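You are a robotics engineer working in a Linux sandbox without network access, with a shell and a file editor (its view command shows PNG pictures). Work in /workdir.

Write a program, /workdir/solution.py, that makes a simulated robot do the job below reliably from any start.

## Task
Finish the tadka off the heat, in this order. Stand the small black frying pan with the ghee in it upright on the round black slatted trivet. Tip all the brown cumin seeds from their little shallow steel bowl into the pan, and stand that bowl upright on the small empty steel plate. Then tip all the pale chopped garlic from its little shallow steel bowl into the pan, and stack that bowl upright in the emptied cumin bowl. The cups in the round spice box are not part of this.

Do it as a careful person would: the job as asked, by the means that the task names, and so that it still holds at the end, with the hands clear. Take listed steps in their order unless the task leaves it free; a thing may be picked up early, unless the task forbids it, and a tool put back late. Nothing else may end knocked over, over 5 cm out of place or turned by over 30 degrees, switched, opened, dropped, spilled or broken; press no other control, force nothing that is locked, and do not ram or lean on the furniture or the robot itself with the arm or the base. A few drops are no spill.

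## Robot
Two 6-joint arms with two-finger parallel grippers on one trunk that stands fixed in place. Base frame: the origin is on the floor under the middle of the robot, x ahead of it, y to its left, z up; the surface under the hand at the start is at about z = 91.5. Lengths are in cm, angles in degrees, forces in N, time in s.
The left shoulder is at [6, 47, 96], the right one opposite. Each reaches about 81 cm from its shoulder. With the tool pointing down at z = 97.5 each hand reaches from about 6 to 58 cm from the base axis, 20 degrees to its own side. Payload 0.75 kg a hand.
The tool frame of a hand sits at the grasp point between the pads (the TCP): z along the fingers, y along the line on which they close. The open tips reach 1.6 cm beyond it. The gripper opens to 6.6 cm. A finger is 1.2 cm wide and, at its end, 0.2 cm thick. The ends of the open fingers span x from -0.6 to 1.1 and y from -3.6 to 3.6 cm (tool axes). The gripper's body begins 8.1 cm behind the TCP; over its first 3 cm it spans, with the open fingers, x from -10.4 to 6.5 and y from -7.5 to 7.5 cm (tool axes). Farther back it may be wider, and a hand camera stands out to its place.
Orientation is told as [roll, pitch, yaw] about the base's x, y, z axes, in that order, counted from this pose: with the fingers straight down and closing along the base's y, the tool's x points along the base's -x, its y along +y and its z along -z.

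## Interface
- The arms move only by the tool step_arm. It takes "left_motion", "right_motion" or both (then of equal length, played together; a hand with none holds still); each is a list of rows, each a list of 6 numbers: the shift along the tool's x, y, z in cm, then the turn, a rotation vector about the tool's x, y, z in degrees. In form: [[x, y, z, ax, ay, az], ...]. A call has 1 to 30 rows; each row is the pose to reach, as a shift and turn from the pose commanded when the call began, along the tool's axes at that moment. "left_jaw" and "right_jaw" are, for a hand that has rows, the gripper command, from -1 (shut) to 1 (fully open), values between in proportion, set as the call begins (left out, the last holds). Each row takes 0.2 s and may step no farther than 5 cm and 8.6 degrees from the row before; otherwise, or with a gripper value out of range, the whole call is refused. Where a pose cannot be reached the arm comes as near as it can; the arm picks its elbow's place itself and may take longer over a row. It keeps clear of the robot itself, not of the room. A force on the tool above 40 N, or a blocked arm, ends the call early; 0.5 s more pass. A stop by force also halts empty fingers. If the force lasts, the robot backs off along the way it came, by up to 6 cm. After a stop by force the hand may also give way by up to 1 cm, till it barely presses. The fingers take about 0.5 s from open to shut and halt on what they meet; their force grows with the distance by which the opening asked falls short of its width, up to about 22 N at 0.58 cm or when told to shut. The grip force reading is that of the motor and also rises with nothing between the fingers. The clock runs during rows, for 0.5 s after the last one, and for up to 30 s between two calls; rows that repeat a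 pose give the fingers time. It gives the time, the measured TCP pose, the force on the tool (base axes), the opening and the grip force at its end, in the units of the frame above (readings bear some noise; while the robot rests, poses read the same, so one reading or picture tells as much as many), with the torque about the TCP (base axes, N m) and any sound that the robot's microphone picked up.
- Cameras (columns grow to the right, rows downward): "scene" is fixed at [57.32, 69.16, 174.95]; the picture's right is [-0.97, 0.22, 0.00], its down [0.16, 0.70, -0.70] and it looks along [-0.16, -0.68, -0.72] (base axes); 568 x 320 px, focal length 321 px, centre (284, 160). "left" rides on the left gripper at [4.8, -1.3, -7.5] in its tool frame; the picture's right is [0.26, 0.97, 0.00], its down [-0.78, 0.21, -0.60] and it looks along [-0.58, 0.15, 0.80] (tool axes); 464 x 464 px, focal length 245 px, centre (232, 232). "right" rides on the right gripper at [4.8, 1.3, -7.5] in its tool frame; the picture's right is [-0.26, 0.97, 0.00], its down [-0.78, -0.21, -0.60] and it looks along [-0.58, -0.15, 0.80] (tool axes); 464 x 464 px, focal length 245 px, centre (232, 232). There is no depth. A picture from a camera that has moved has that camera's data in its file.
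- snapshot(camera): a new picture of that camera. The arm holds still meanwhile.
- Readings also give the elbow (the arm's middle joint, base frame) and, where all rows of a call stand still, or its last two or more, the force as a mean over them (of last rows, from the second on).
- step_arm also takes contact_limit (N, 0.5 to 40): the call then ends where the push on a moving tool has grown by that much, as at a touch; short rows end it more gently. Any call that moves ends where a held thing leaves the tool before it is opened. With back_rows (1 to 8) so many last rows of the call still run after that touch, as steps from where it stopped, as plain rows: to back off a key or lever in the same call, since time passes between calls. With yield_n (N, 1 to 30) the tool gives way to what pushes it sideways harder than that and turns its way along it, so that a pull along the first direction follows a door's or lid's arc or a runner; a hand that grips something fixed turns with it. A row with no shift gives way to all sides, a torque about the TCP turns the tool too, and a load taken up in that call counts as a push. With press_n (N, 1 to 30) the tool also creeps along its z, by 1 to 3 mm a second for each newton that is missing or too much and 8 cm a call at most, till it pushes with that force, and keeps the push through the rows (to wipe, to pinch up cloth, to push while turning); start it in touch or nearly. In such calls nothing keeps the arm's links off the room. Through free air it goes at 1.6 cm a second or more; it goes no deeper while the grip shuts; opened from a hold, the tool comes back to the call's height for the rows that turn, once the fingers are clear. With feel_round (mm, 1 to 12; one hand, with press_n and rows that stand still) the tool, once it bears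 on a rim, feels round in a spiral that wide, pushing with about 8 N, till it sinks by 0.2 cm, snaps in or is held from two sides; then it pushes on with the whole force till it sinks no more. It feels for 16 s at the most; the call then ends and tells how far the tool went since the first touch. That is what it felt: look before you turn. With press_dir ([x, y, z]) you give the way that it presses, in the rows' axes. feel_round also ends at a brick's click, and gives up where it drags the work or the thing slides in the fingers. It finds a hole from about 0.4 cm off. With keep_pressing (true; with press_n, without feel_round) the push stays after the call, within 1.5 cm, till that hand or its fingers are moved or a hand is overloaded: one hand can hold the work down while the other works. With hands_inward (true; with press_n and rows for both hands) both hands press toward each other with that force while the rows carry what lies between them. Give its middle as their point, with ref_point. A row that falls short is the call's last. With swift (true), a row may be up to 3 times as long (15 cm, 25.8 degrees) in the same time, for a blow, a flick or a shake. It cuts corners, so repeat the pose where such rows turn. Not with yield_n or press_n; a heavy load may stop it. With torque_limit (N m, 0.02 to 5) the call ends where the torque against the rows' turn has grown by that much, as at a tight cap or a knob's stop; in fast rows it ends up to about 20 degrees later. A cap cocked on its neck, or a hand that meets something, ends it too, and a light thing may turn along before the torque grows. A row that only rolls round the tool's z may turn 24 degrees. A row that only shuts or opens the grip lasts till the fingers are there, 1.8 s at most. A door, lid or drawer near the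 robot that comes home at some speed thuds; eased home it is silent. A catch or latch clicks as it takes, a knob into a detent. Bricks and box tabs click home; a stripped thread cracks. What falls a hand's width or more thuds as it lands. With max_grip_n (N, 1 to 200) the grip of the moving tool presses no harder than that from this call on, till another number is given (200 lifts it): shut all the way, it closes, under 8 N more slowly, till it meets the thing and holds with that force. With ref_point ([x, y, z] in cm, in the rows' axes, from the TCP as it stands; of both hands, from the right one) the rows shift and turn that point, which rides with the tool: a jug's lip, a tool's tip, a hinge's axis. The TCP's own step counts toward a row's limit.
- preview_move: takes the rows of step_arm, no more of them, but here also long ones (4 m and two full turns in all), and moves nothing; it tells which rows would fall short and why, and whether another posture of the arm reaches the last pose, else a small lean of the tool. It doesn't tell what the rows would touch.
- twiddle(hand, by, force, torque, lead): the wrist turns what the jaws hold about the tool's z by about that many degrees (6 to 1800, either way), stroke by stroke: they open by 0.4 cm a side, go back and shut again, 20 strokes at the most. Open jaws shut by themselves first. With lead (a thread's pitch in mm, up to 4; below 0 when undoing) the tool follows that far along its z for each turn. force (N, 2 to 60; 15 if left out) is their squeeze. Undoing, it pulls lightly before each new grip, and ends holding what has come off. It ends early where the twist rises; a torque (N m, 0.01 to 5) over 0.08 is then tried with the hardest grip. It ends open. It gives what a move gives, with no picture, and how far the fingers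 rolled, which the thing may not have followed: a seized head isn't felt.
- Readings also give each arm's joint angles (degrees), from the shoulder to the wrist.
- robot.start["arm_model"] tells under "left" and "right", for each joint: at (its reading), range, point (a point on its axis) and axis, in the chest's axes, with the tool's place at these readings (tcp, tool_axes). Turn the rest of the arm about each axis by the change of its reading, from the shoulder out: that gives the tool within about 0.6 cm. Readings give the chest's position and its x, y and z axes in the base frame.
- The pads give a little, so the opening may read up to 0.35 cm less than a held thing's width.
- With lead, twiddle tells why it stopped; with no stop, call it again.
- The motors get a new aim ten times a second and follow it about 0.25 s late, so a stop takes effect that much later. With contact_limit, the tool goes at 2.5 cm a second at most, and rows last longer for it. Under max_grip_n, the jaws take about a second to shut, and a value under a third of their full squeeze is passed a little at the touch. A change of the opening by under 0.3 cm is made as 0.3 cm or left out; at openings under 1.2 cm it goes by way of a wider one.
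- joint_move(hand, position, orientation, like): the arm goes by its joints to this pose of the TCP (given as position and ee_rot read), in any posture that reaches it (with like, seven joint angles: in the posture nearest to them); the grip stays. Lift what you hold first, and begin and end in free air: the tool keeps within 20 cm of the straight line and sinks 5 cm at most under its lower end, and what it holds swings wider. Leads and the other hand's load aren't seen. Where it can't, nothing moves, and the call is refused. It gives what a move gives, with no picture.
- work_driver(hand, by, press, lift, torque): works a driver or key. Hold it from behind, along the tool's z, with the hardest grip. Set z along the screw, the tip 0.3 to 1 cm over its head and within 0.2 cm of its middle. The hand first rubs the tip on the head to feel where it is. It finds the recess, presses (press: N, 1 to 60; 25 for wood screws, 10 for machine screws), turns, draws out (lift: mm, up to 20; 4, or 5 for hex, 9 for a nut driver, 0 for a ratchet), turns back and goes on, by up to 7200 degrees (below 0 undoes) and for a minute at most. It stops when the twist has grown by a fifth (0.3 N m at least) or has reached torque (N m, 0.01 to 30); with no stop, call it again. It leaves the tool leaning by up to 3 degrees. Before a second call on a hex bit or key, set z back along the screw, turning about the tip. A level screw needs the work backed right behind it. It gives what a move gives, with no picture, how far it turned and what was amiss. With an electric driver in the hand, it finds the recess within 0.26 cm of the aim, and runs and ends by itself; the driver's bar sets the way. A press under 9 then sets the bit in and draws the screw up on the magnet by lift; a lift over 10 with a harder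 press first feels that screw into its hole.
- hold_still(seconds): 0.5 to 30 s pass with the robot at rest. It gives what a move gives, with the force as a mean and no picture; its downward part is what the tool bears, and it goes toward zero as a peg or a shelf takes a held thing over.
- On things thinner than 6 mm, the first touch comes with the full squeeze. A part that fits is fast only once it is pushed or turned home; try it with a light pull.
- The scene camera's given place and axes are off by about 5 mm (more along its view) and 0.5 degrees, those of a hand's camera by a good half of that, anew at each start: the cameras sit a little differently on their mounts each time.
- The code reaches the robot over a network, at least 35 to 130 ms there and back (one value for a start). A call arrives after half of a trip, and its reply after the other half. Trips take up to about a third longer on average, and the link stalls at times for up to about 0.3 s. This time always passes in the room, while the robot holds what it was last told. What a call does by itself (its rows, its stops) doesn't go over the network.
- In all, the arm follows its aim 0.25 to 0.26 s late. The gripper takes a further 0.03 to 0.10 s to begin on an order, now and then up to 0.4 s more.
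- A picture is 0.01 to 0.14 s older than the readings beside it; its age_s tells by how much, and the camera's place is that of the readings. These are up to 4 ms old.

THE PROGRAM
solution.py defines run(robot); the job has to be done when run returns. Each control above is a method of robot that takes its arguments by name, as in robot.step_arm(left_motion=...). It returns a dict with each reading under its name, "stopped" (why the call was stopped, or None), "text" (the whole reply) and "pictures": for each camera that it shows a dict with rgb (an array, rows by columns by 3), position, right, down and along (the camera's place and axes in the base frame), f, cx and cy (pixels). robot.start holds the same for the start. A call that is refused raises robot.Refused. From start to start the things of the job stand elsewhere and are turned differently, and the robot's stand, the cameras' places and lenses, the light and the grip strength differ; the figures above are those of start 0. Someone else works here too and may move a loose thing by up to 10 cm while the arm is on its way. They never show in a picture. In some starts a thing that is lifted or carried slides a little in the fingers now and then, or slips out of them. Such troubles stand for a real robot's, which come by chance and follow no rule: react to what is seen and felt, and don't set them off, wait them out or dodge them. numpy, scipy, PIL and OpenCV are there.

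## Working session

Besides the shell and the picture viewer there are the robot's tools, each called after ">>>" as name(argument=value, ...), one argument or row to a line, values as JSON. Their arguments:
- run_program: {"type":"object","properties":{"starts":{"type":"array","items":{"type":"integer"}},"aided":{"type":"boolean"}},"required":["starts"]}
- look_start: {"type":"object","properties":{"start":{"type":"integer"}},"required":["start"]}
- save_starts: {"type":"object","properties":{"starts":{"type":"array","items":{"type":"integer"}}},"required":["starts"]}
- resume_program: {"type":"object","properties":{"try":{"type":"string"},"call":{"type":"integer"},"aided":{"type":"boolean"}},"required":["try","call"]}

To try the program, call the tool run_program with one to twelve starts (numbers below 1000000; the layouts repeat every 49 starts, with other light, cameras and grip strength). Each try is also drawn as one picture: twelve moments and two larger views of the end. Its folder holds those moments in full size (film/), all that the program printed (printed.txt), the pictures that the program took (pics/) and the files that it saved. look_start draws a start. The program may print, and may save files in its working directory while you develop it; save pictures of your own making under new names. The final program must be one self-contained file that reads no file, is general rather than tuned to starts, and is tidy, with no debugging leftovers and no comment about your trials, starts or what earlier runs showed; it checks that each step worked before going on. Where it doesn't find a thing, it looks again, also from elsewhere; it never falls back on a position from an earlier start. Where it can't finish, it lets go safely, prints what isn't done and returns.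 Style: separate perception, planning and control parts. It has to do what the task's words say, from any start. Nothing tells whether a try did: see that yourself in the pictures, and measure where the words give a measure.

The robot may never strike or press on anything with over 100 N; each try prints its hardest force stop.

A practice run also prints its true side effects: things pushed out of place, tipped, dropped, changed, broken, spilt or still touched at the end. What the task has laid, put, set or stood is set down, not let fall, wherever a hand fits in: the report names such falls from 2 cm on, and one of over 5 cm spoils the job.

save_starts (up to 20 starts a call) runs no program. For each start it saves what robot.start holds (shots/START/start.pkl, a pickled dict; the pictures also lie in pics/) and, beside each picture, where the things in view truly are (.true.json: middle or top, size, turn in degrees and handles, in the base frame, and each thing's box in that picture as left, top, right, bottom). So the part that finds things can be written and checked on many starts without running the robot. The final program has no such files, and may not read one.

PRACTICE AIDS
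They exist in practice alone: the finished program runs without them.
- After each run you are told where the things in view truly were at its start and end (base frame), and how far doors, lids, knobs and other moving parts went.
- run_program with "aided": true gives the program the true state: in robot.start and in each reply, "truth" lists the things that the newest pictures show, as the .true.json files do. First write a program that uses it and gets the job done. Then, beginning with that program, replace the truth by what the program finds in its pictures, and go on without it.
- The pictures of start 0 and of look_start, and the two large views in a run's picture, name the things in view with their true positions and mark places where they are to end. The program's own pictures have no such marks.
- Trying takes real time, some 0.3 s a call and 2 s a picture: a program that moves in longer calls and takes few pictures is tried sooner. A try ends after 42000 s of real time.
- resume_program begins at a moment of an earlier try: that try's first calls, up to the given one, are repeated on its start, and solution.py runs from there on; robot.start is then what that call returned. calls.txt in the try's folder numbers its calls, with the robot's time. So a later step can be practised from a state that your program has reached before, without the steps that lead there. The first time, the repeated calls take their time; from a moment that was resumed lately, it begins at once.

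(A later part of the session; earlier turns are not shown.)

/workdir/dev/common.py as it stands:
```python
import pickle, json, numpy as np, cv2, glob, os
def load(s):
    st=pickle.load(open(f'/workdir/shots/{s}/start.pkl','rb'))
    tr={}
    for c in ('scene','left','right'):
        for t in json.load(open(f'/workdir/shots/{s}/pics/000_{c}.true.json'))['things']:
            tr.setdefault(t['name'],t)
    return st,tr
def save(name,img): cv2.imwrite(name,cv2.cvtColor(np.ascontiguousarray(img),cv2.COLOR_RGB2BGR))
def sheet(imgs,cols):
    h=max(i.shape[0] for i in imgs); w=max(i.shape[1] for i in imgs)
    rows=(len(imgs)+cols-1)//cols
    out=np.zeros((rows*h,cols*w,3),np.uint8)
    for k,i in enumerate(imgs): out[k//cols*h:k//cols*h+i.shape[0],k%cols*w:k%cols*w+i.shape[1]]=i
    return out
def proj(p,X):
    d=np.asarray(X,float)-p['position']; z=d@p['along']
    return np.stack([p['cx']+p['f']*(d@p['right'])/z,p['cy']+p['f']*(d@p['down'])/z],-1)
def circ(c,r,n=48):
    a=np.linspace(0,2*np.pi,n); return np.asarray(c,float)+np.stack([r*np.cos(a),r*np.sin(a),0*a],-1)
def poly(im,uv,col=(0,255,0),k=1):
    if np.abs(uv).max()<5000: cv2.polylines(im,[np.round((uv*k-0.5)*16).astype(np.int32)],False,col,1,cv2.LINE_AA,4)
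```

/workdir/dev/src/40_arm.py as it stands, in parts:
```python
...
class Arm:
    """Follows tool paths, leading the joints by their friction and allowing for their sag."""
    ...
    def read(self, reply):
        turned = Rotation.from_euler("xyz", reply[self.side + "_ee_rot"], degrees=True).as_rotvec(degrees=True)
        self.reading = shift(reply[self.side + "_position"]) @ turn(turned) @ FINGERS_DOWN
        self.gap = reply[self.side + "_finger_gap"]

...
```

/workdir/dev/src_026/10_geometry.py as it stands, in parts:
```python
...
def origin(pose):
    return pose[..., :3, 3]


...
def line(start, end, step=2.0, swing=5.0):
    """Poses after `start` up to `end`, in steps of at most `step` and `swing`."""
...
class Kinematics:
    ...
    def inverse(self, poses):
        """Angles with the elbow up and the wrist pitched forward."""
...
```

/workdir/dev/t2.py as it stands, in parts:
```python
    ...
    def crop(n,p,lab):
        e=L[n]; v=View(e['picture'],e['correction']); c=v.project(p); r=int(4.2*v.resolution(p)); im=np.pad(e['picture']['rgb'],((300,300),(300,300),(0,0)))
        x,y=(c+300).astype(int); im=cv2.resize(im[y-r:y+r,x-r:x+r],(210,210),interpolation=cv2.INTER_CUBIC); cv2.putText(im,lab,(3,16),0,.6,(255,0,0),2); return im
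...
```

View /workdir/dev/ends_a.png

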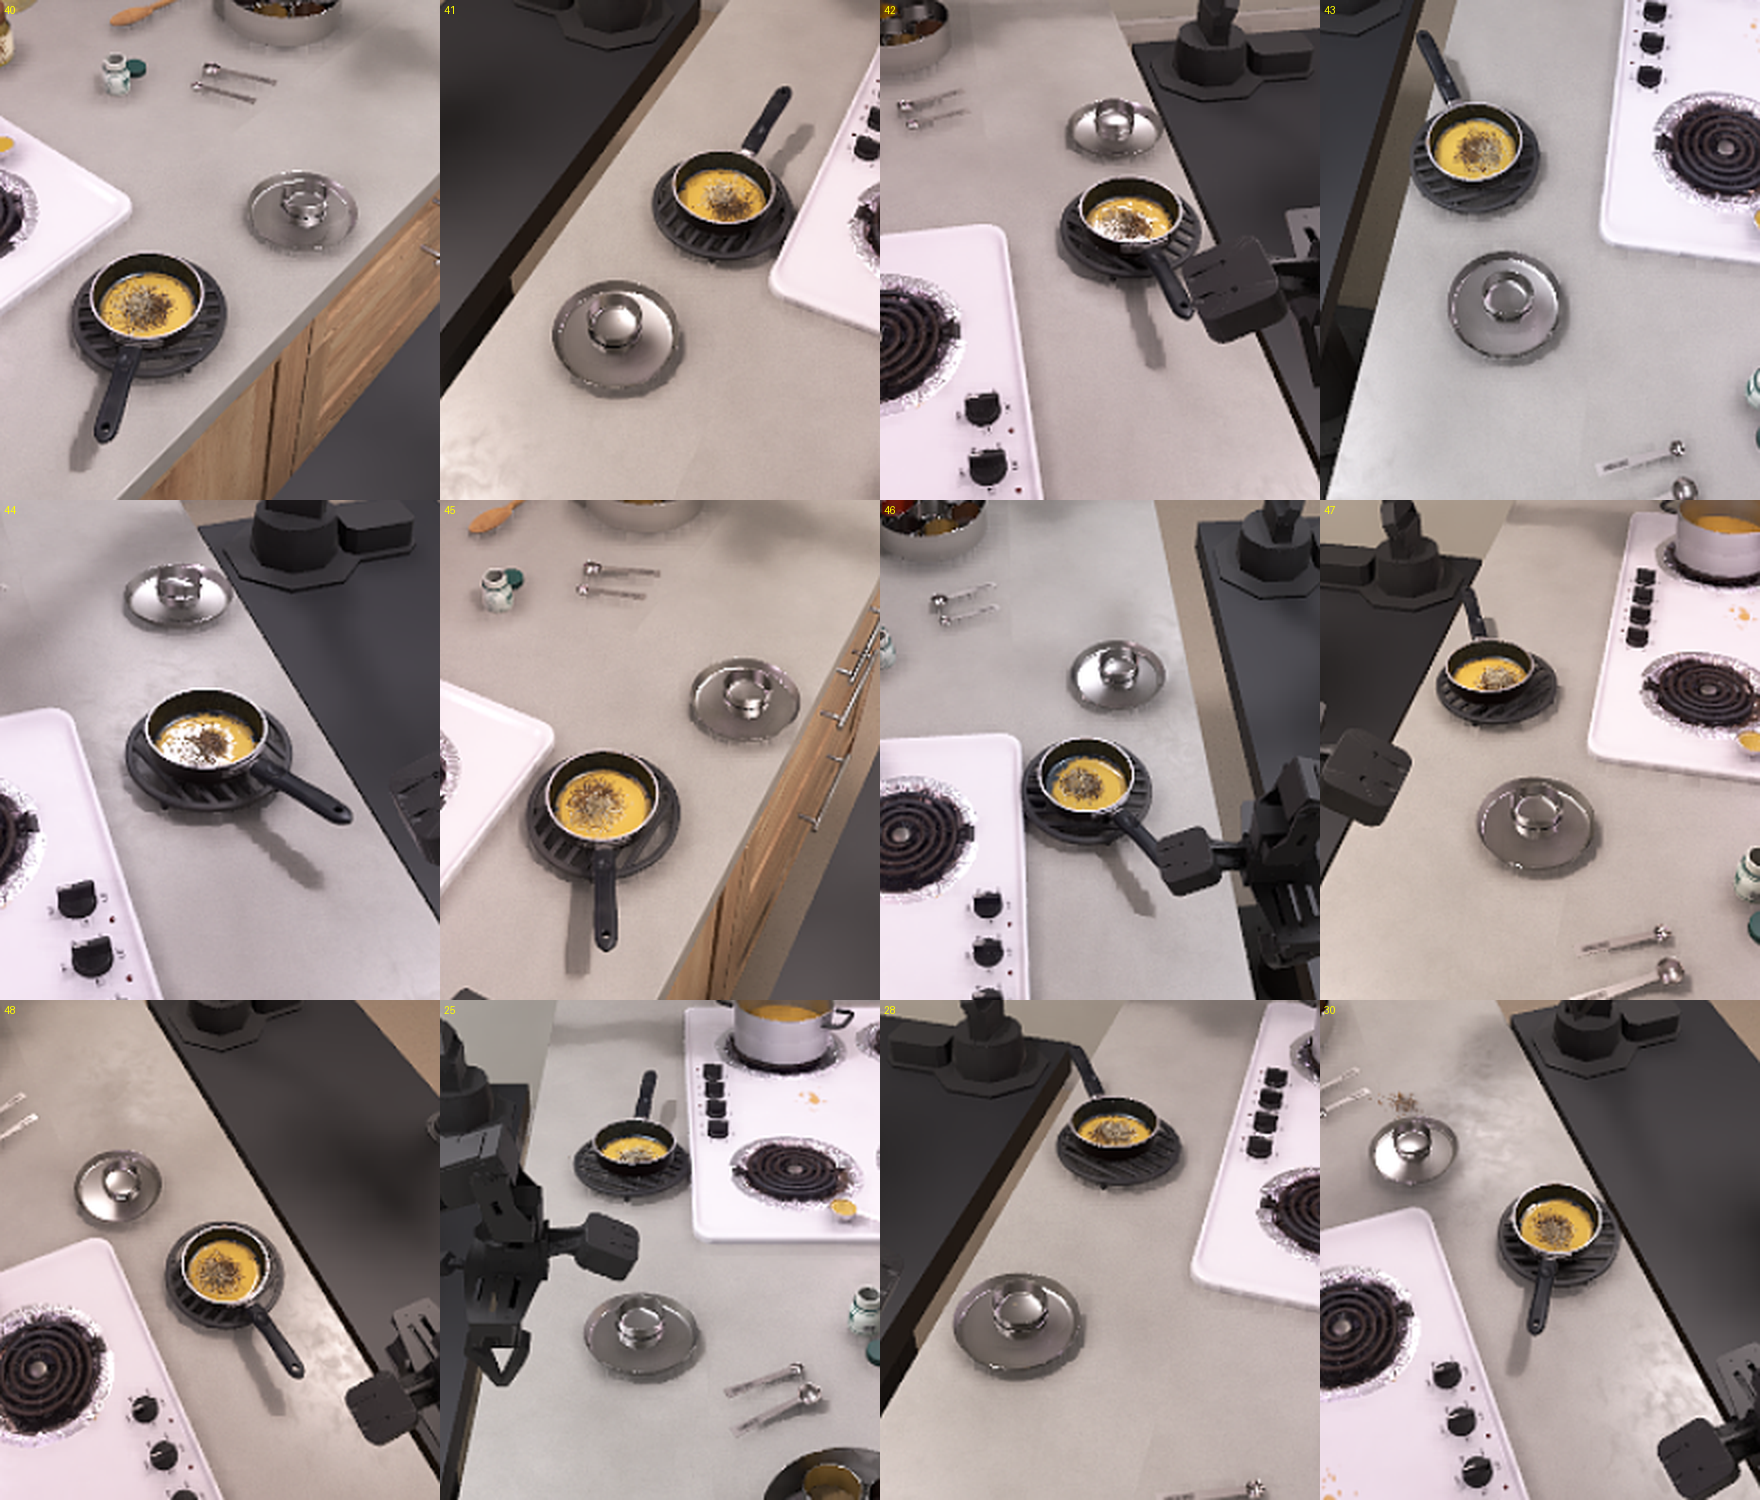

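View /workdir/dev/ends_b.png

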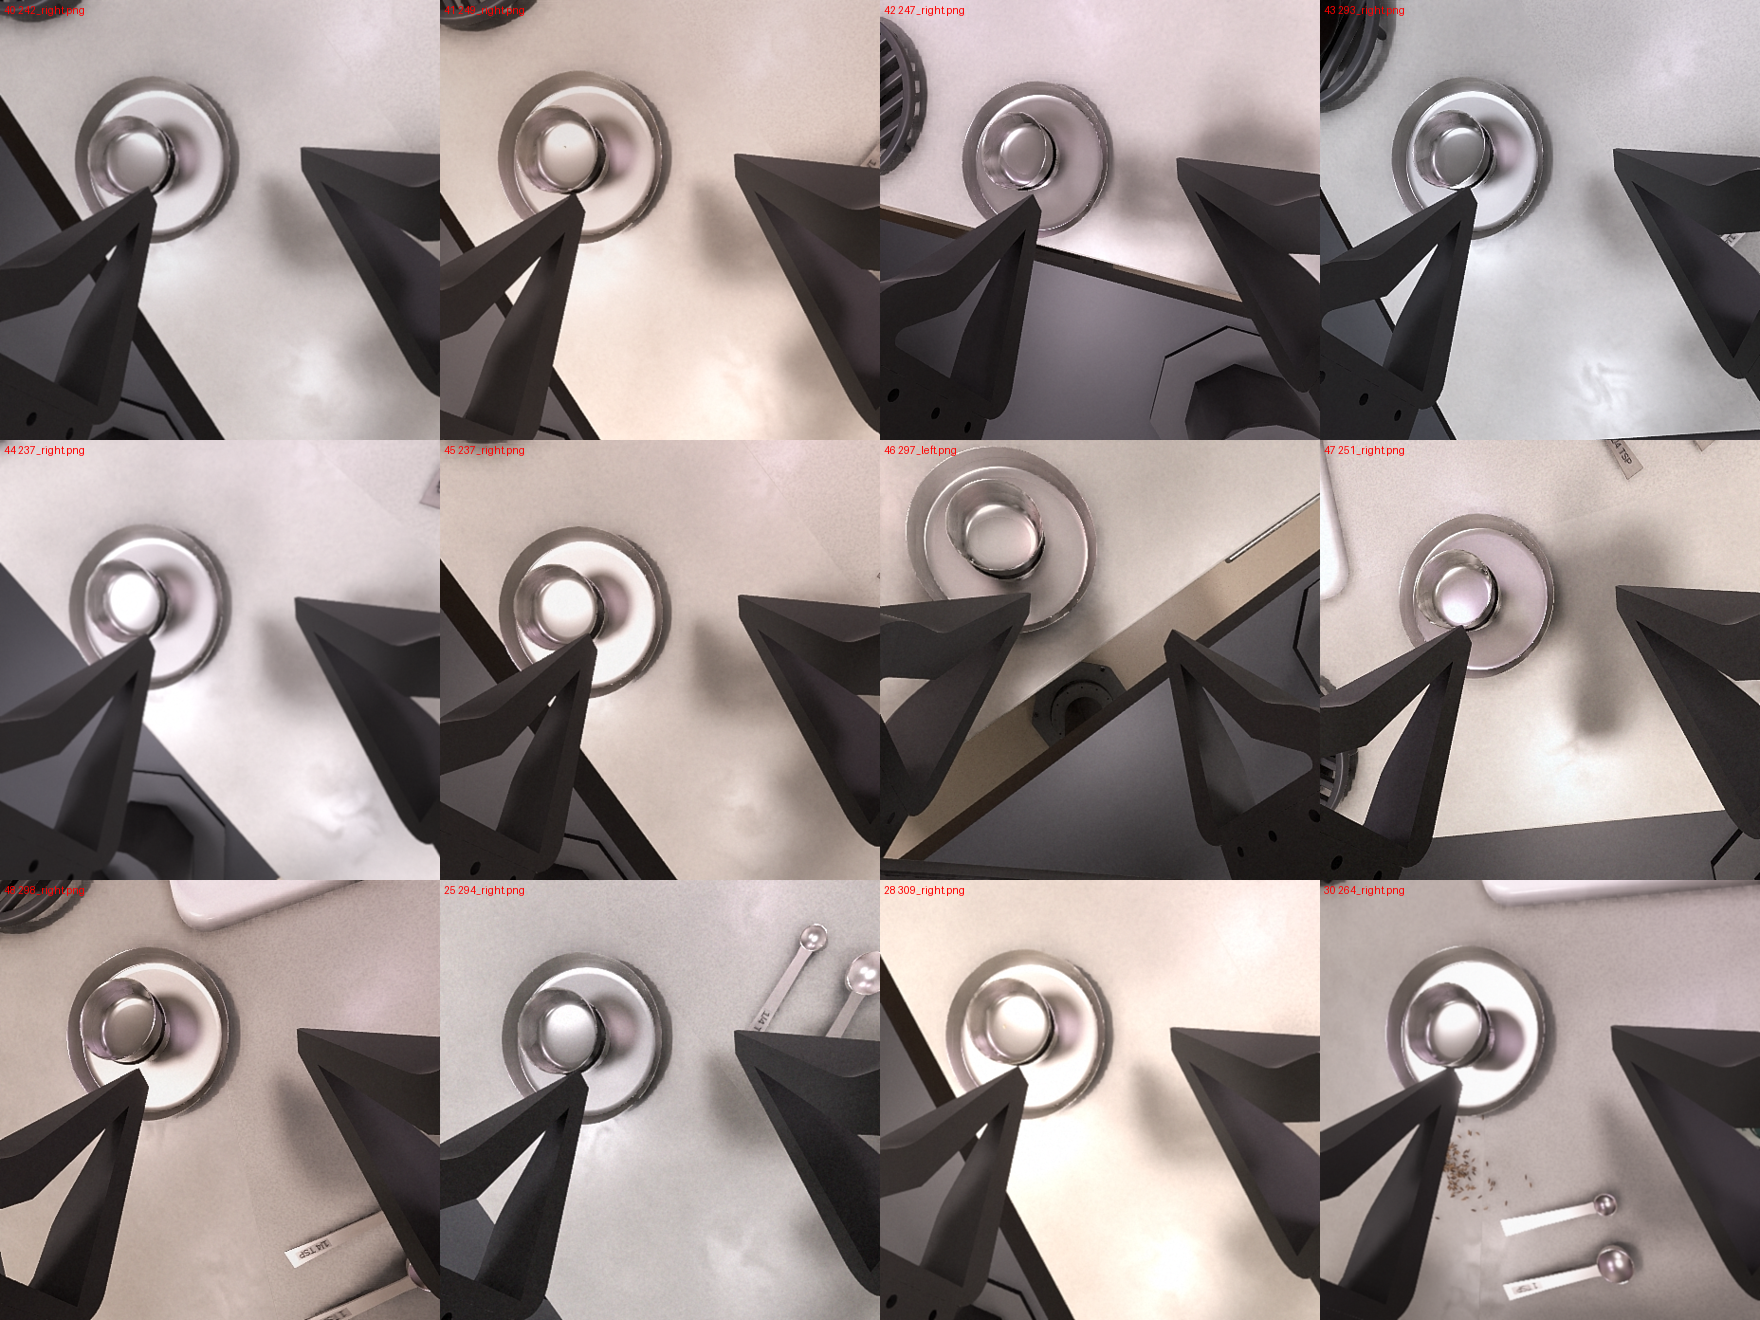

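```bash
cd /workdir; cat > dev/ends2.py <<'E'
import glob, json, re
import numpy as np
from PIL import Image, ImageDraw
a=Image.new('RGB',(1600,400))
f=sorted(glob.glob('runs/027_start30/film/*.png'))
for i,p in enumerate([f[0],f[-1]]):
    im=Image.open(p).convert('RGB').crop((215,125,315,225)).resize((400,400),Image.LANCZOS); ImageDraw.Draw(im).text((4,4),'30 '+p.split('/')[-1],fill='red'); a.paste(im,(i*400,0))
for i,p in enumerate(sorted(glob.glob('runs/027_start41/pics/*t.png'))[-2:]):
    im=Image.open(p).convert('RGB')
    im=im.crop((70,95,190,215)).resize((400,400),Image.LANCZOS) if i else im.resize((400,400))
    ImageDraw.Draw(im).text((4,4),'41 '+p.split('/')[-1],fill='red'); a.paste(im,(800+i*400,0))
P={40:(36.3,-18.5),41:(40.5,-18.9),42:(30,-18.9),43:(43.3,-10.8),44:(30,-28.2),45:(34.8,-20.9),46:(38.1,-11),47:(44.2,-18.1),48:(42.9,-7.4),25:(41.1,-19.6),28:(36.7,-17.4),30:(47.4,-22)}
b=Image.new('RGB',(1600,400+2*266)); b.paste(a,(0,0))
for i,(s,xy) in enumerate(P.items()):
    ps=sorted(glob.glob(f'runs/027_start{s}/pics/*t.png'))
    p=ps[-4]; c=json.load(open(p[:-3]+'json'))
    if i==0: print({k:v for k,v in c.items()})
    try:
        d=np.array([*xy,93.5])-c['position']; z=d@c['along']; u=c['cx']+c['f']*(d@c['right'])/z; v=c['cy']+c['f']*(d@c['down'])/z
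        box=(int(u-90),int(v-90),int(u+90),int(v+90))
    except Exception as e: box=(0,0,464,464)
    im=Image.open(p).convert('RGB').crop(box).resize((266,266),Image.LANCZOS); ImageDraw.Draw(im).text((4,4),f'{s} '+p.split('/')[-1],fill='red'); b.paste(im,(i%6*266,400+i//6*266))
b.save('dev/ends_c.png')
E
python dev/ends2.py
```

```text
{'position': [32.93, -19.37, 107.93], 'right': [0.9294, -0.369, 0.0098], 'down': [-0.369, -0.9294, -0.0041], 'along': [0.0106, 0.0001, -0.9999], 'f': 244.6, 'cx': 232.0, 'cy': 232.0, 'age_s': 0.017}
```

View /workdir/dev/ends_c.png

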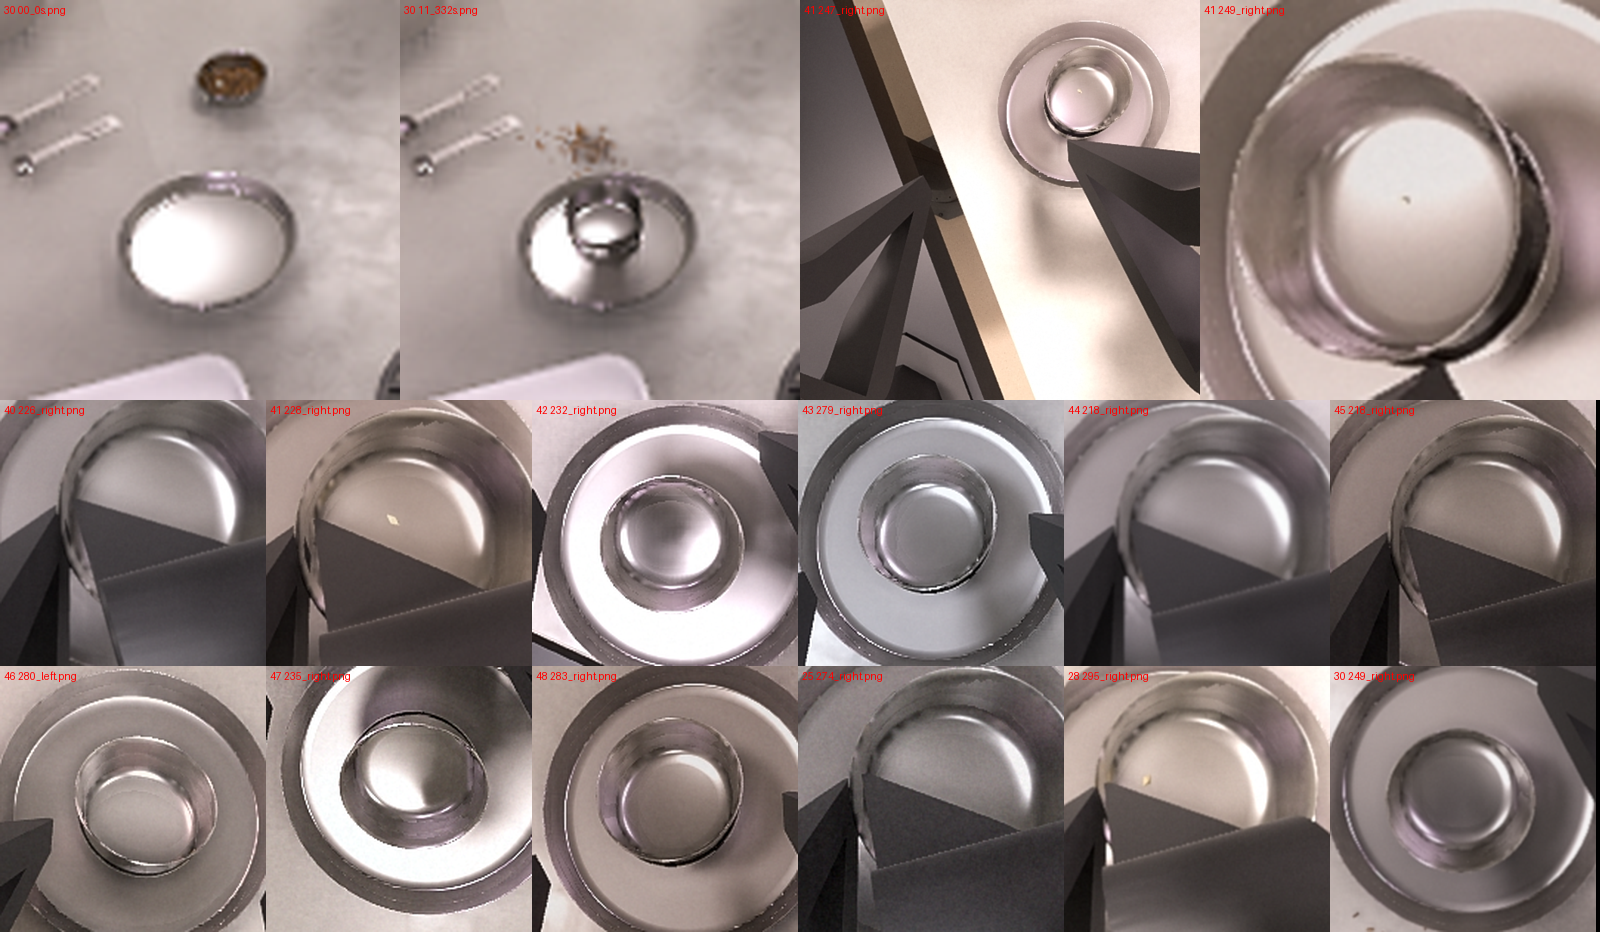

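```bash
cd /workdir; cat > dev/ends3.py <<'E'
import glob, json
import numpy as np
from PIL import Image, ImageDraw
ps=sorted(glob.glob('runs/027_start30/pics/*_right.png'))
print([p.split('/')[-1][:3] for p in ps])
a=Image.new('RGB',(1600,800))
for i,p in enumerate(ps[1:9]):
    im=Image.open(p).convert('RGB').resize((400,400)); ImageDraw.Draw(im).text((4,4),'30 '+p.split('/')[-1],fill='red'); a.paste(im,(i%4*400,i//4*400))
a.save('dev/ends_d.png')
P={40:(36.3,-18.5),41:(40.5,-18.9),42:(30,-18.9),43:(43.3,-10.8),44:(30,-28.2),45:(34.8,-20.9),46:(38.1,-11),47:(44.2,-18.1),48:(42.9,-7.4),25:(41.1,-19.6),28:(36.7,-17.4),30:(47.4,-22)}
b=Image.new('RGB',(1600,532))
for i,(s,xy) in enumerate(P.items()):
    ps=sorted(glob.glob(f'runs/027_start{s}/pics/*t.png')); cs=[json.load(open(p[:-3]+'json')) for p in ps]
    near=[np.hypot(*(np.array(c['position'][:2])-xy))<7 and c['position'][2]<113 for c in cs]
    k=next(k for k in range(1,len(ps)-1) if near[k-1] and near[k] and not near[k+1]) 
    p,c=ps[k],cs[k]
    d=np.array([*xy,93.5])-c['position']; z=d@c['along']; u=c['cx']+c['f']*(d@c['right'])/z; v=c['cy']+c['f']*(d@c['down'])/z
    im=Image.open(p).convert('RGB').crop((int(u-80),int(v-80),int(u+80),int(v+80))).resize((266,266),Image.LANCZOS); ImageDraw.Draw(im).text((4,4),f'{s} '+p.split('/')[-1],fill='red'); b.paste(im,(i%6*266,i//6*266))
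b.save('dev/ends_e.png')
E
python dev/ends3.py; sed -n 55,105p runs/027_start30/calls.txt | cut -c1-110
```

```text
['000', '093', '095', '097', '107', '109', '112', '118', '121', '124', '126', '139', '189', '191', '193', '213', '216', '218', '220', '237', '239', '242', '245', '247', '249', '260', '262', '264']
55 65.6 s snapshot
56 68.2 s step_arm
57 73.0 s step_arm
58 73.7 s step_arm
59 74.5 s step_arm
60 74.5 s snapshot
61 77.0 s step_arm
62 77.8 s step_arm
63 79.0 s step_arm
64 79.9 s step_arm
65 80.9 s step_arm
66 81.9 s step_arm
67 82.8 s step_arm
68 83.8 s step_arm
69 84.8 s step_arm
70 86.2 s step_arm
71 88.3 s step_arm
72 89.7 s step_arm
73 91.3 s step_arm
74 91.3 s snapshot
75 97.4 s step_arm
76 103.0 s step_arm
77 103.1 s snapshot
78 104.5 s step_arm
79 104.6 s snapshot
80 106.0 s step_arm
81 106.1 s snapshot
82 107.7 s step_arm
83 108.9 s step_arm
84 110.7 s step_arm
85 111.4 s step_arm
86 112.2 s step_arm
87 113.6 s step_arm
88 115.0 s step_arm
89 115.0 s snapshot
90 120.8 s step_arm
91 120.9 s snapshot
92 122.6 s step_arm
93 122.7 s snapshot
94 125.7 s step_arm
95 132.1 s step_arm
96 134.2 s step_arm
97 139.0 s step_arm
98 139.1 s snapshot
99 145.5 s step_arm
100 145.6 s snapshot
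101 147.1 s step_arm
102 147.2 s snapshot
103 149.5 s step_arm
104 149.5 s snapshot
105 150.4 s step_arm
```

View /workdir/dev/ends_d.png

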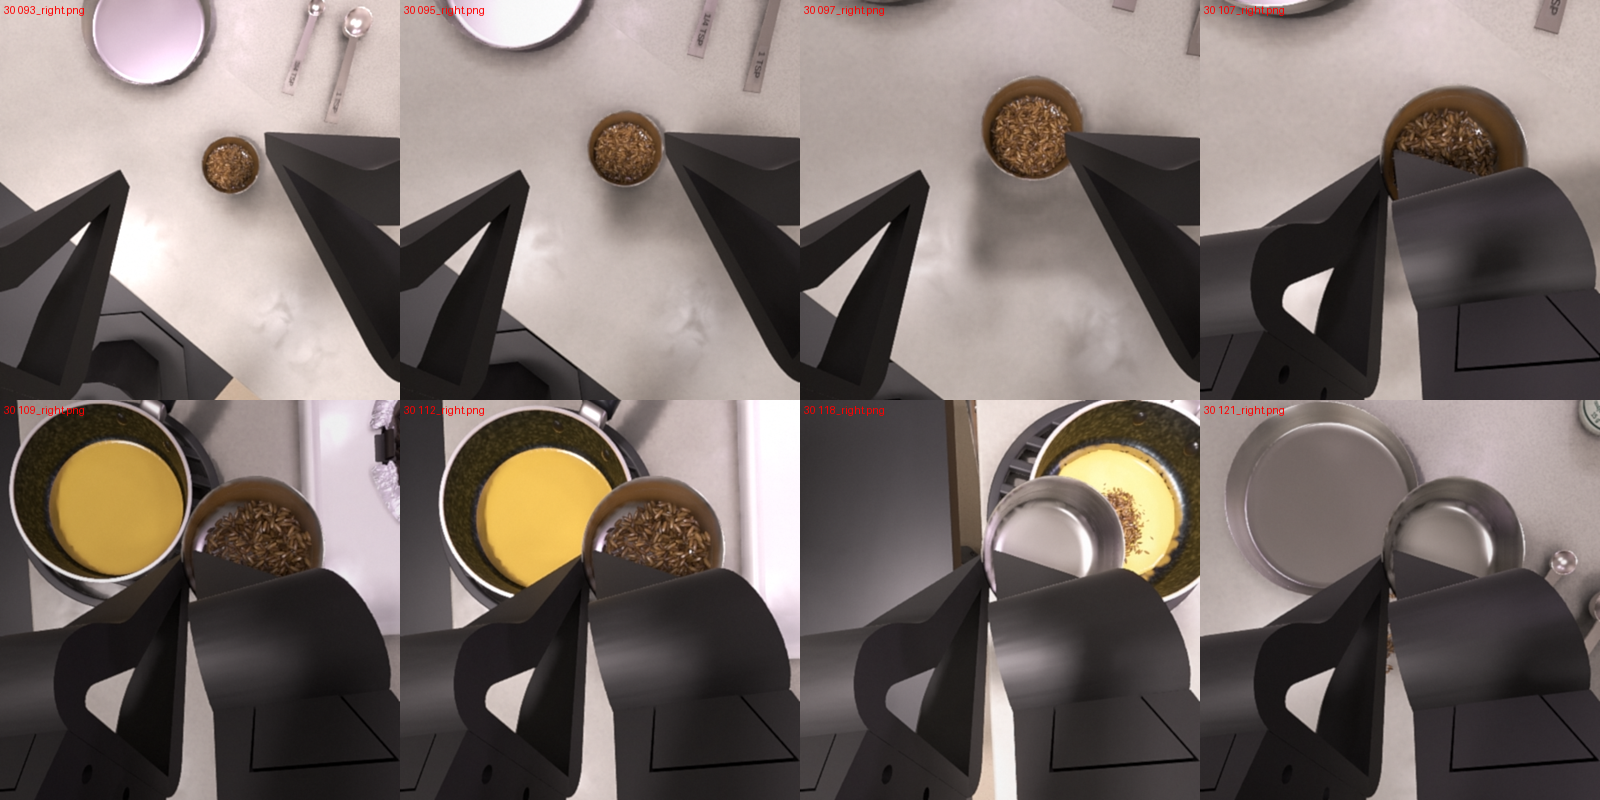

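View /workdir/dev/ends_e.png

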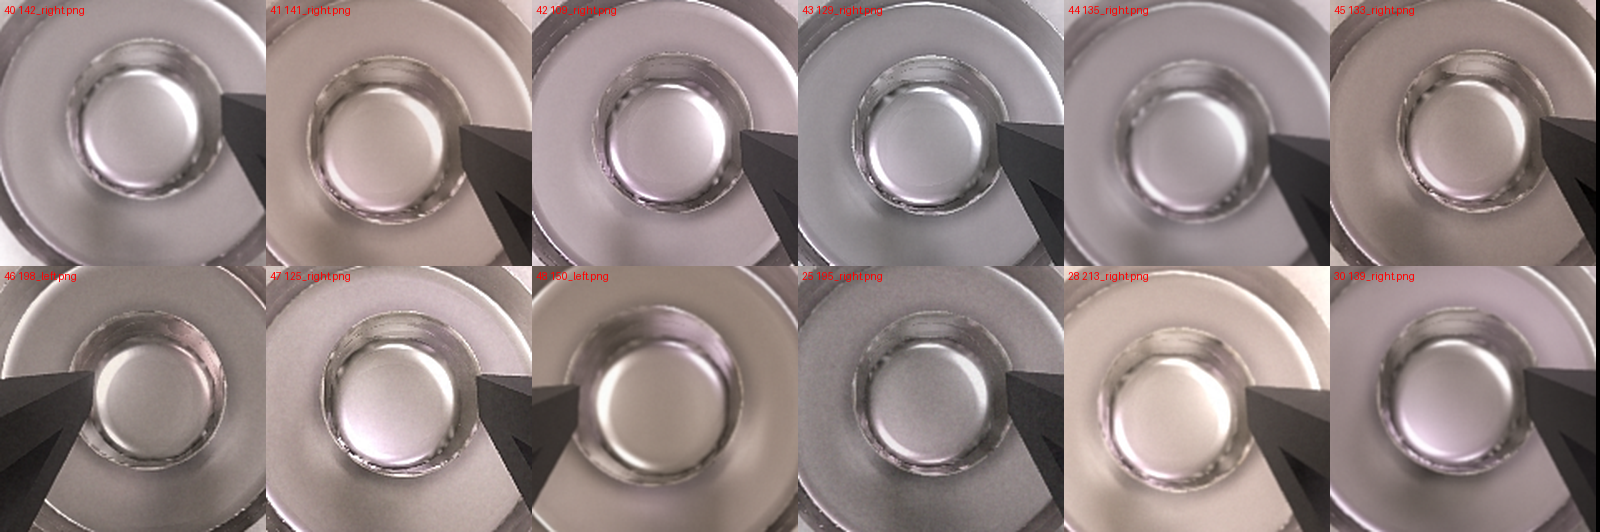

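```bash
cd /workdir/dev; grep -n "def plan_carry" -A32 src/30_plan.py; cat mock.py | head -90; for n in 107 109; do cat ../runs/027_start30/pics/${n}_right.json | tr -d ' \n'; echo; done
```

```text
151:def plan_carry(kin, grip, start, goal, layout, bowl):
152-    """The tool's way from one pose of a held bowl to another, no higher than it has to be."""
153-    bowls = line(start, goal, 1.5, 4.0)
154-    lifts = bowl_lift(bowls, grip, obstacles(layout, bowl))
155-    lifts[-1] = 0.0
156-    steps = np.abs(np.subtract.outer(np.arange(len(lifts)), np.arange(len(lifts))))
157-    lifts = (lifts - 0.6 * np.maximum(steps - 1, 0)).max(1)
158-    path = [kin.within_reach(pose, 0.6) for pose in rise(lifts) @ bowls @ grip]
159-    return through(np.array([start @ grip, rise(lifts[0]) @ start @ grip, *path, goal @ grip]))
160-
161-
162-def plan_route(kin, start, goal_angles):
163-    """The empty hand's way by its joints, arching over what stands on the counter."""
164-    first = kin.inverse(start)
165-    share = np.linspace(0.0, 1.0, int(np.abs(goal_angles - first).max() / 5) + 8)[:, None]
166-    direct = first + (goal_angles - first) * np.interp(share, [0.08, 0.92], [0, 1])
167-    arch = np.interp(share, [0, 0.2, 0.8, 1], [0, 1, 1, 0]) * [0, 1, 0, 0, 0, 0]
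168-    for lift in np.arange(0.0, 30.0, 2.0):
169-        path = kin.forward(direct + lift * arch)
170-        lowest = (apply(path, HAND_BALLS[:, :3])[..., 2] - HAND_BALLS[:, 3]).min(1)
171-        if np.minimum(lowest, origin(path)[:, 2] - 3.0)[arch[:, 1] == 1].min() > COUNTER + 10.0:
172-            break
173-    return path[1:]
174-
175-
176-def pan_way(start, goal):
177-    """The pan's poses from where it stands, up, across and down."""
178-    return np.array([start, *line(rise(PAN_LIFT) @ start, rise(PAN_LIFT) @ goal, 4.0, 12.0), goal])
179-
180-
181-def pan_on_trivet(layout, yaw):
182-    return stand(origin(layout[TRIVET]) + PAN.height * Z, yaw)
183-
# mock.py FROM TO [seed-of-troubles] [v]: dry run of the whole program on a kinematic stand-in (no real vision, no physics)
import glob,sys,io,contextlib,traceback
for _f in sorted(glob.glob('/workdir/dev/src/*.py')): exec(compile(open(_f).read(),_f,'exec'))
from common import load
np.set_printoptions(precision=1,suppress=True,linewidth=200)
TN={'small frying pan':PAN,'trivet':TRIVET,'chilli plate':PLATE,'cumin bowl':CUMIN,'garlic bowl':GARLIC}
RV=View; real_search=search
class View(RV):
    def __init__(s,p,c=np.eye(4)):
        s.scene=p['rgb'].shape[1]>500
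        if s.scene and 'v' not in W.cache: W.cache['v']=RV(p)
        s.rgb=W.cache['v'].rgb if s.scene else np.zeros((464,464,3),np.float32)
        s.axes=np.array([p['right'],p['down'],p['along']])@c[:3,:3].T; s.position=apply(c,p['position']); s.c=c
        s.focal,s.centre=p['f'],np.array([p['cx'],p['cy']])-.5; s.hidden=np.zeros(s.rgb.shape[:2],np.uint8)
def mount_error(*a): return np.eye(4)
def find(view,kind,expected,spreads,avoid=(),counter=None,handle=False):
    ks=[k for k in (CUMIN,GARLIC) if k in W.empty and k is not W.held] if kind is EMPTY_BOWL else [kind] if kind not in W.empty else []
    for sp in spreads:
        for k in sorted(ks,key=lambda k:apart(origin(W.T[k]),origin(expected))):
            p=view.c@W.T[k]; d=np.abs(origin(p)-origin(expected))
            vis=view.shows(view.project(apply(p,circle(k.radius)))).mean()
            if (d<np.array(sp)+[.8,.8,.8]).all() and all(apart(origin(p),a)>4 for a in avoid):
                if vis>(.7 if counter is not None else .17 if k is TRIVET else .28):
                    if vis<.33 and k is not TRIVET: W.note('vis %s %.2f'%(k.name,vis))
                    return stand(origin(p)+W.rng.normal(0,[.03,.03,.1])+(W.bias if view.scene else 0),yaw_of(p if handle else expected))
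                if counter is None: W.note('hidden %s %.2f'%(k.name,vis))
def find_in_grip(view,kind,tool,expected):
    p=view.c@W.T[W.held] if W.held else None
    return None if p is None else p if kind is PAN else shift(origin(p)-origin(expected))@expected
def find_stacked(views,lower):
    for v in views:
        f=v.shows(v.project(apply(W.T[GARLIC],circle(3.06)))).mean()
        if f<.6: W.note('stack view %.2f'%f)
    W.looks+=1
    return shift(origin(W.T[GARLIC]))@turn(direction(W.rng.uniform(0,360)),20. if W.looks==1 and W.trouble else 3.) if apart(origin(W.T[GARLIC]),origin(W.T[CUMIN]))<1 else None
def holds_food(v,b): return W.held not in W.empty
import os; OVER=float(os.environ.get('OVER',0))
class World:
    class Refused(Exception): pass
    def __init__(s,n,trouble):
        s.start,tr=load(n); s.rng=np.random.default_rng(n+1000*trouble); s.trouble=trouble; s.cache={}; s.T={}; s.looks=0; s.swung=0
        for nm,k in TN.items():
            if nm not in tr: raise KeyError(nm)
            t=tr[nm]; s.T[k]=stand(at_height(np.array(t['centre'])-(6.65*direction(t['yaw']) if k is PAN else 0),k.top),t['yaw'])
        s.hob=origin(s.T[PAN]).copy(); s.bias=np.r_[s.rng.normal(0,.5,2),0]; s.held=None; s.empty=set(); s.t=0; s.notes=[]; s.shots=0; s.A={}
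        for side in('left','right'):
            kin=Kinematics(s.start['arm_model'][side],np.array(s.start['chest position']))
            r=shift(s.start[side+'_position'])@turn(Rotation.from_euler('xyz',s.start[side+'_ee_rot'],degrees=True).as_rotvec(degrees=True))@FINGERS_DOWN
            s.A[side]=dict(kin=kin,cmd=r,pose=r,q=kin.inverse(r),gap=6.59,first=r)
        s.movable=[THINGS[i] for i in s.rng.choice([1,2,3,4],2,replace=False)] if trouble else []
        s.slip=s.rng.integers(1,14) if trouble and s.rng.random()<.6 else -1
    def note(s,x):
        if x.split()[:2] not in [n.split()[1:3] for n in s.notes[-3:]]: s.notes.append('%.0f %s'%(s.t,x))
    def floor(s,k,p):
        f=COUNTER+(1.6 if k is PAN and apart(p,s.hob)<6 else 0)
        for o,h in((TRIVET,1.8),(PLATE,.4),(CUMIN,1.7),(PAN,0.)):
            if o is not k and apart(p,origin(s.T[o]))<o.radius: f=max(f,origin(s.T[o])[2]-o.height+h)
        return f+k.height
    def snapshot(s,camera):
        p=dict(s.start['pictures'][camera]); s.shots+=1
        if camera!='scene':
            d=s.A[camera]['pose']@inv(s.A[camera]['first']); p['position']=apply(d,p['position'])
            for a in('right','down','along'): p[a]=d[:3,:3]@p[a]
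        return dict(pictures={camera:p})
    def step_arm(s,**k):
        side='left' if 'left_motion' in k else 'right'; A=s.A[side]; kin=A['kin']; rows=np.array(k[side+'_motion']); assert np.isfinite(rows).all() and 0<len(rows)<=30
        P=shift(rows[:,:3])@turn(rows[:,3:]); D=inv(np.concatenate([[np.eye(4)],P[:-1]]))@P
        assert norm(origin(D),axis=1).max()<5 and norm(rotation_vector(D),axis=1).max()<8.6
        if side+'_jaw' in k:
            g=(k[side+'_jaw']+1)/2*FULL_GAP; assert 0<=g<=FULL_GAP+1e-9
            if s.held and s.by==side and g>2:
                p=origin(s.T[s.held]); f=s.floor(s.held,p)
                d=p-s.hob; rm=min([d[0]+41-2.5,np.hypot(max(-14.5-d[0],0),max(-17.5-d[1],0))-3.06]+[apart(p,origin(s.T[u]))-u.radius-3.06 for u in THINGS if u is not s.held])
                if f<93.8 and s.held is not PAN and rm<2 and apart(p,s.src)>1: s.notes.append('%.0f room %.1f'%(s.t,rm))
                if p[2]-f>.3: s.note('drop %s %.1f'%(s.held.name,p[2]-f))
                s.T[s.held]=stand(at_height(p,f),yaw_of(s.T[s.held])); s.held=None
            if g>6 and s.swung>0: s.T[PAN]=s.T[PAN]@turn(Z,OVER if s.swung<500 else 0); s.swung=-9999; s.notes.append('swung %.0f'%yaw_of(s.T[PAN]))
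            if abs(g-4.6)<.1: s.notes.append('sw')
            A['gap']=g; tip=apply(A['pose'],FINGERTIP)
            if g==0:
                for t in(GARLIC,CUMIN):
                    c=origin(s.T[t])
                    if not s.held and abs(apart(tip,c)-2.95)<1 and .4<c[2]-tip[2]<2: s.held,A['gap']=t,.3+max(c[2]-tip[2]-1,0)*.5
                l=apply(inv(s.T[PAN]),tip)
                if not s.held and 6.5<l[0]<14 and abs(l[1])<1.5 and l[2]<0: s.held,A['gap']=PAN,1.9
                if s.held: s.src=origin(s.T[s.held]).copy(); s.by,s.grip=side,inv(A['pose'])@s.T[s.held]
        text=''
        for c in A['cmd']@P:
            if text: c=last; break
            s.t+=.2; qc=kin.inverse(c); qc=A['q']+wrap(qc-A['q'])
{"position":[37.15,-37.96,105.0],"right":[0.6156,-0.7873,0.0331],"down":[-0.7876,-0.6161,-0.0069],"along":[0.0259,-0.0218,-0.9995],"f":244.6,"cx":232.0,"cy":232.0,"age_s":0.092}
{"position":[37.33,-5.9,112.42],"right":[0.9983,-0.0458,0.0364],"down":[-0.0463,-0.9989,0.0139],"along":[0.0357,-0.0155,-0.9993],"f":244.6,"cx":232.0,"cy":232.0,"age_s":0.105}
```

```bash
cd /workdir/dev; sed -n 90,140p mock.py | cut -c1-200; cat > t10.py <<'E'
import glob, json, pickle
for _f in sorted(glob.glob('/workdir/dev/src/*.py')): exec(compile(open(_f).read(),_f,'exec'))
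from common import load
np.set_printoptions(precision=1,suppress=True,linewidth=200)
st,tr=load(30)
class R: start=st
arm=Arm(R,'right'); kin=arm.kin
def cam(p): return np.block([[np.array([p['right'],p['down'],p['along']]).T,np.array(p['position'])[:,None]],[np.array([[0,0,0,1.]])]])
m=inv(arm.reading)@cam(st['pictures']['right'])
def tool(n):
    T=cam(json.load(open(f'/workdir/runs/027_start30/pics/{n}_right.json')))@inv(m); u,_,v=np.linalg.svd(T[:3,:3]); T[:3,:3]=u@v; return T
a,b=tool('107'),tool('109')
print('limits',kin.low,kin.high)
for p in line(a,b,3.0,8.0): print(origin(p),kin.inverse(p))
E
python t10.py
```

```text
            s.t+=.2; qc=kin.inverse(c); qc=A['q']+wrap(qc-A['q'])
            if kin.span<norm(kin.stretch(c)): s.note('reach '+side)
            if (qc<kin.low).any() or (qc>kin.high).any():
                s.note('limit %s %s'%(side,qc)); q2=np.clip(qc,kin.low,kin.high)
                if np.abs(q2-qc).max()>2.5: text='left hand out of reach'
                qc=q2; c=kin.forward(qc)
            last=c
            if np.abs(qc-A['q']).max()>60: s.note('jump %s %s'%(side,qc-A['q']))
            A['q']=np.clip(A['q'],qc-JOINT_LAG,qc+JOINT_LAG); A['pose']=kin.forward(A['q']); mine=s.held and s.by==side
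            if mine:
                p=A['pose']@s.grip; up=max(s.floor(s.held,origin(p))-origin(p)[2],0) if lean_of(p)<15 else 0
                if up>2.8: s.note('bump %s %.1f'%(s.held.name,up))
                A['pose']=rise(up)@A['pose']; s.T[s.held]=A['pose']@s.grip
                if lean_of(p)>100:
                    if apart(origin(p),origin(s.T[PAN]))>4.5: s.note('SPILL')
                    s.empty.add(s.held)
            tip=apply(A['pose'],FINGERTIP); l=apply(inv(s.T[PAN]),tip)
            if not s.held and abs(A['gap']-4.6)<.1 and l[2]<0 and 7<norm(l[:2])<14 and abs(l[1])<3: s.T[PAN]=s.T[PAN]@turn(Z,heading(l)-np.clip(heading(l),-8,8)); s.swung+=abs(heading(l))>8
            B=apply(A['pose'],HAND_BALLS[:,:3])
            for t in THINGS:
                o=origin(s.T[t]); gap=np.hypot(np.maximum(apart(B,o)-t.radius,0),np.maximum(B[:,2]-o[2],0))-HAND_BALLS[:,3]
                if t is not s.held and gap.min()<0: s.note('touch %s %.1f'%(t.name,gap.min()))
                if t in s.movable and apart(tip,o)<22 and s.rng.random()<.3:
                    s.movable.remove(t)
                    for _ in range(30):
                        q=o+s.rng.uniform(4,10)*direction(s.rng.uniform(0,360))
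                        if t is not s.held and q[0]>origin(s.T[TRIVET])[0]-3 and all(apart(q,origin(s.T[u]))>t.radius+u.radius+1 for u in THINGS if u is not t) and apart(q,s.hob+np.clip(q[1]-s.hob[1],
                            s.T[t]=stand(q,yaw_of(s.T[t])); s.notes.append('%.0f (moved %s)'%(s.t,t.name)); break
        if s.held and s.held is not PAN and 1<origin(s.T[s.held])[2]-s.floor(s.held,origin(s.T[s.held]))<5 and apart(origin(s.T[s.held]),origin(s.T[PAN]))>10:
            s.slip-=1
            if s.slip==0:
                p=origin(s.T[s.held]); s.T[s.held]=stand(at_height(p,s.floor(s.held,p)),0); s.notes.append('%.0f (slip %s)'%(s.t,s.held.name)); s.held=None; s.A[s.by]['gap']=0
        A['cmd']=c; s.t+=.6; out=dict(stopped=None,text=text)
        for sd,a in s.A.items():
            out.update({sd+'_position':origin(a['pose']),sd+'_ee_rot':Rotation.from_matrix((a['pose']@inv(FINGERS_DOWN))[:3,:3]).as_euler('xyz',degrees=True),sd+'_finger_gap':a['gap']})
        return out
for n in eval(sys.argv[1]):
    try: W=World(n,int(sys.argv[2]))
    except KeyError as e: print(n,'no truth',e); continue
    o=io.StringIO()
    with contextlib.redirect_stdout(o):
        try: run(W)
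        except Exception: print(traceback.format_exc()[-500:])
    ok=len(W.empty)==2 and all(apart(origin(W.T[k]),origin(W.T[u]))<1.5 for k,u in SUPPORT.items())
    txt=list(dict.fromkeys(o.getvalue().replace('Setback: ','').replace('the ','').split('\n'))); txt=[x for x in txt if not x.startswith('Not')]+[x for x in txt if x.startswith('Not')][:1]
    print(n,'ok' if ok else 'FAIL','%.0fs'%W.t,'; '.join(W.notes)[:300],'|'.join(txt)[:400],flush=True)
limits [-175.     8.8   -9.2 -175.1 -105.  -175. ] [175.  182.8 166.8 174.9 126.  175. ]
[ 37.7 -35.3  96.6] [ 10.4  97.1 124.5  32.   33.4 110.4]
[ 37.7 -32.6  97.2] [ 15.1  95.7 121.9  30.5  34.2 112.4]
[ 37.7 -29.9  97.8] [ 19.4  93.9 119.   29.3  35.2 113.8]
[ 37.7 -27.2  98.4] [ 23.3  91.8 115.6  28.5  36.4 114.7]
[ 37.7 -24.5  99.1] [ 26.9  89.4 111.9  27.9  37.8 115.1]
[ 37.7 -21.8  99.7] [ 30.2  86.7 107.8  27.5  39.5 115.1]
[ 37.7 -19.1 100.3] [ 33.1  83.7 103.2  27.2  41.4 114.8]
[ 37.7 -16.4 100.9] [ 35.8  80.5  98.3  27.1  43.7 114.3]
[ 37.7 -13.7 101.5] [ 38.2  77.1  92.8  27.   46.2 113.6]
[ 37.7 -11.  102.2] [ 40.4  73.4  86.9  27.   49.2 112.8]
[ 37.7  -8.3 102.8] [ 42.4  69.4  80.3  27.   52.5 112. ]
[ 37.7  -5.6 103.4] [ 44.2  65.   72.9  27.   56.2 111.3]
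```

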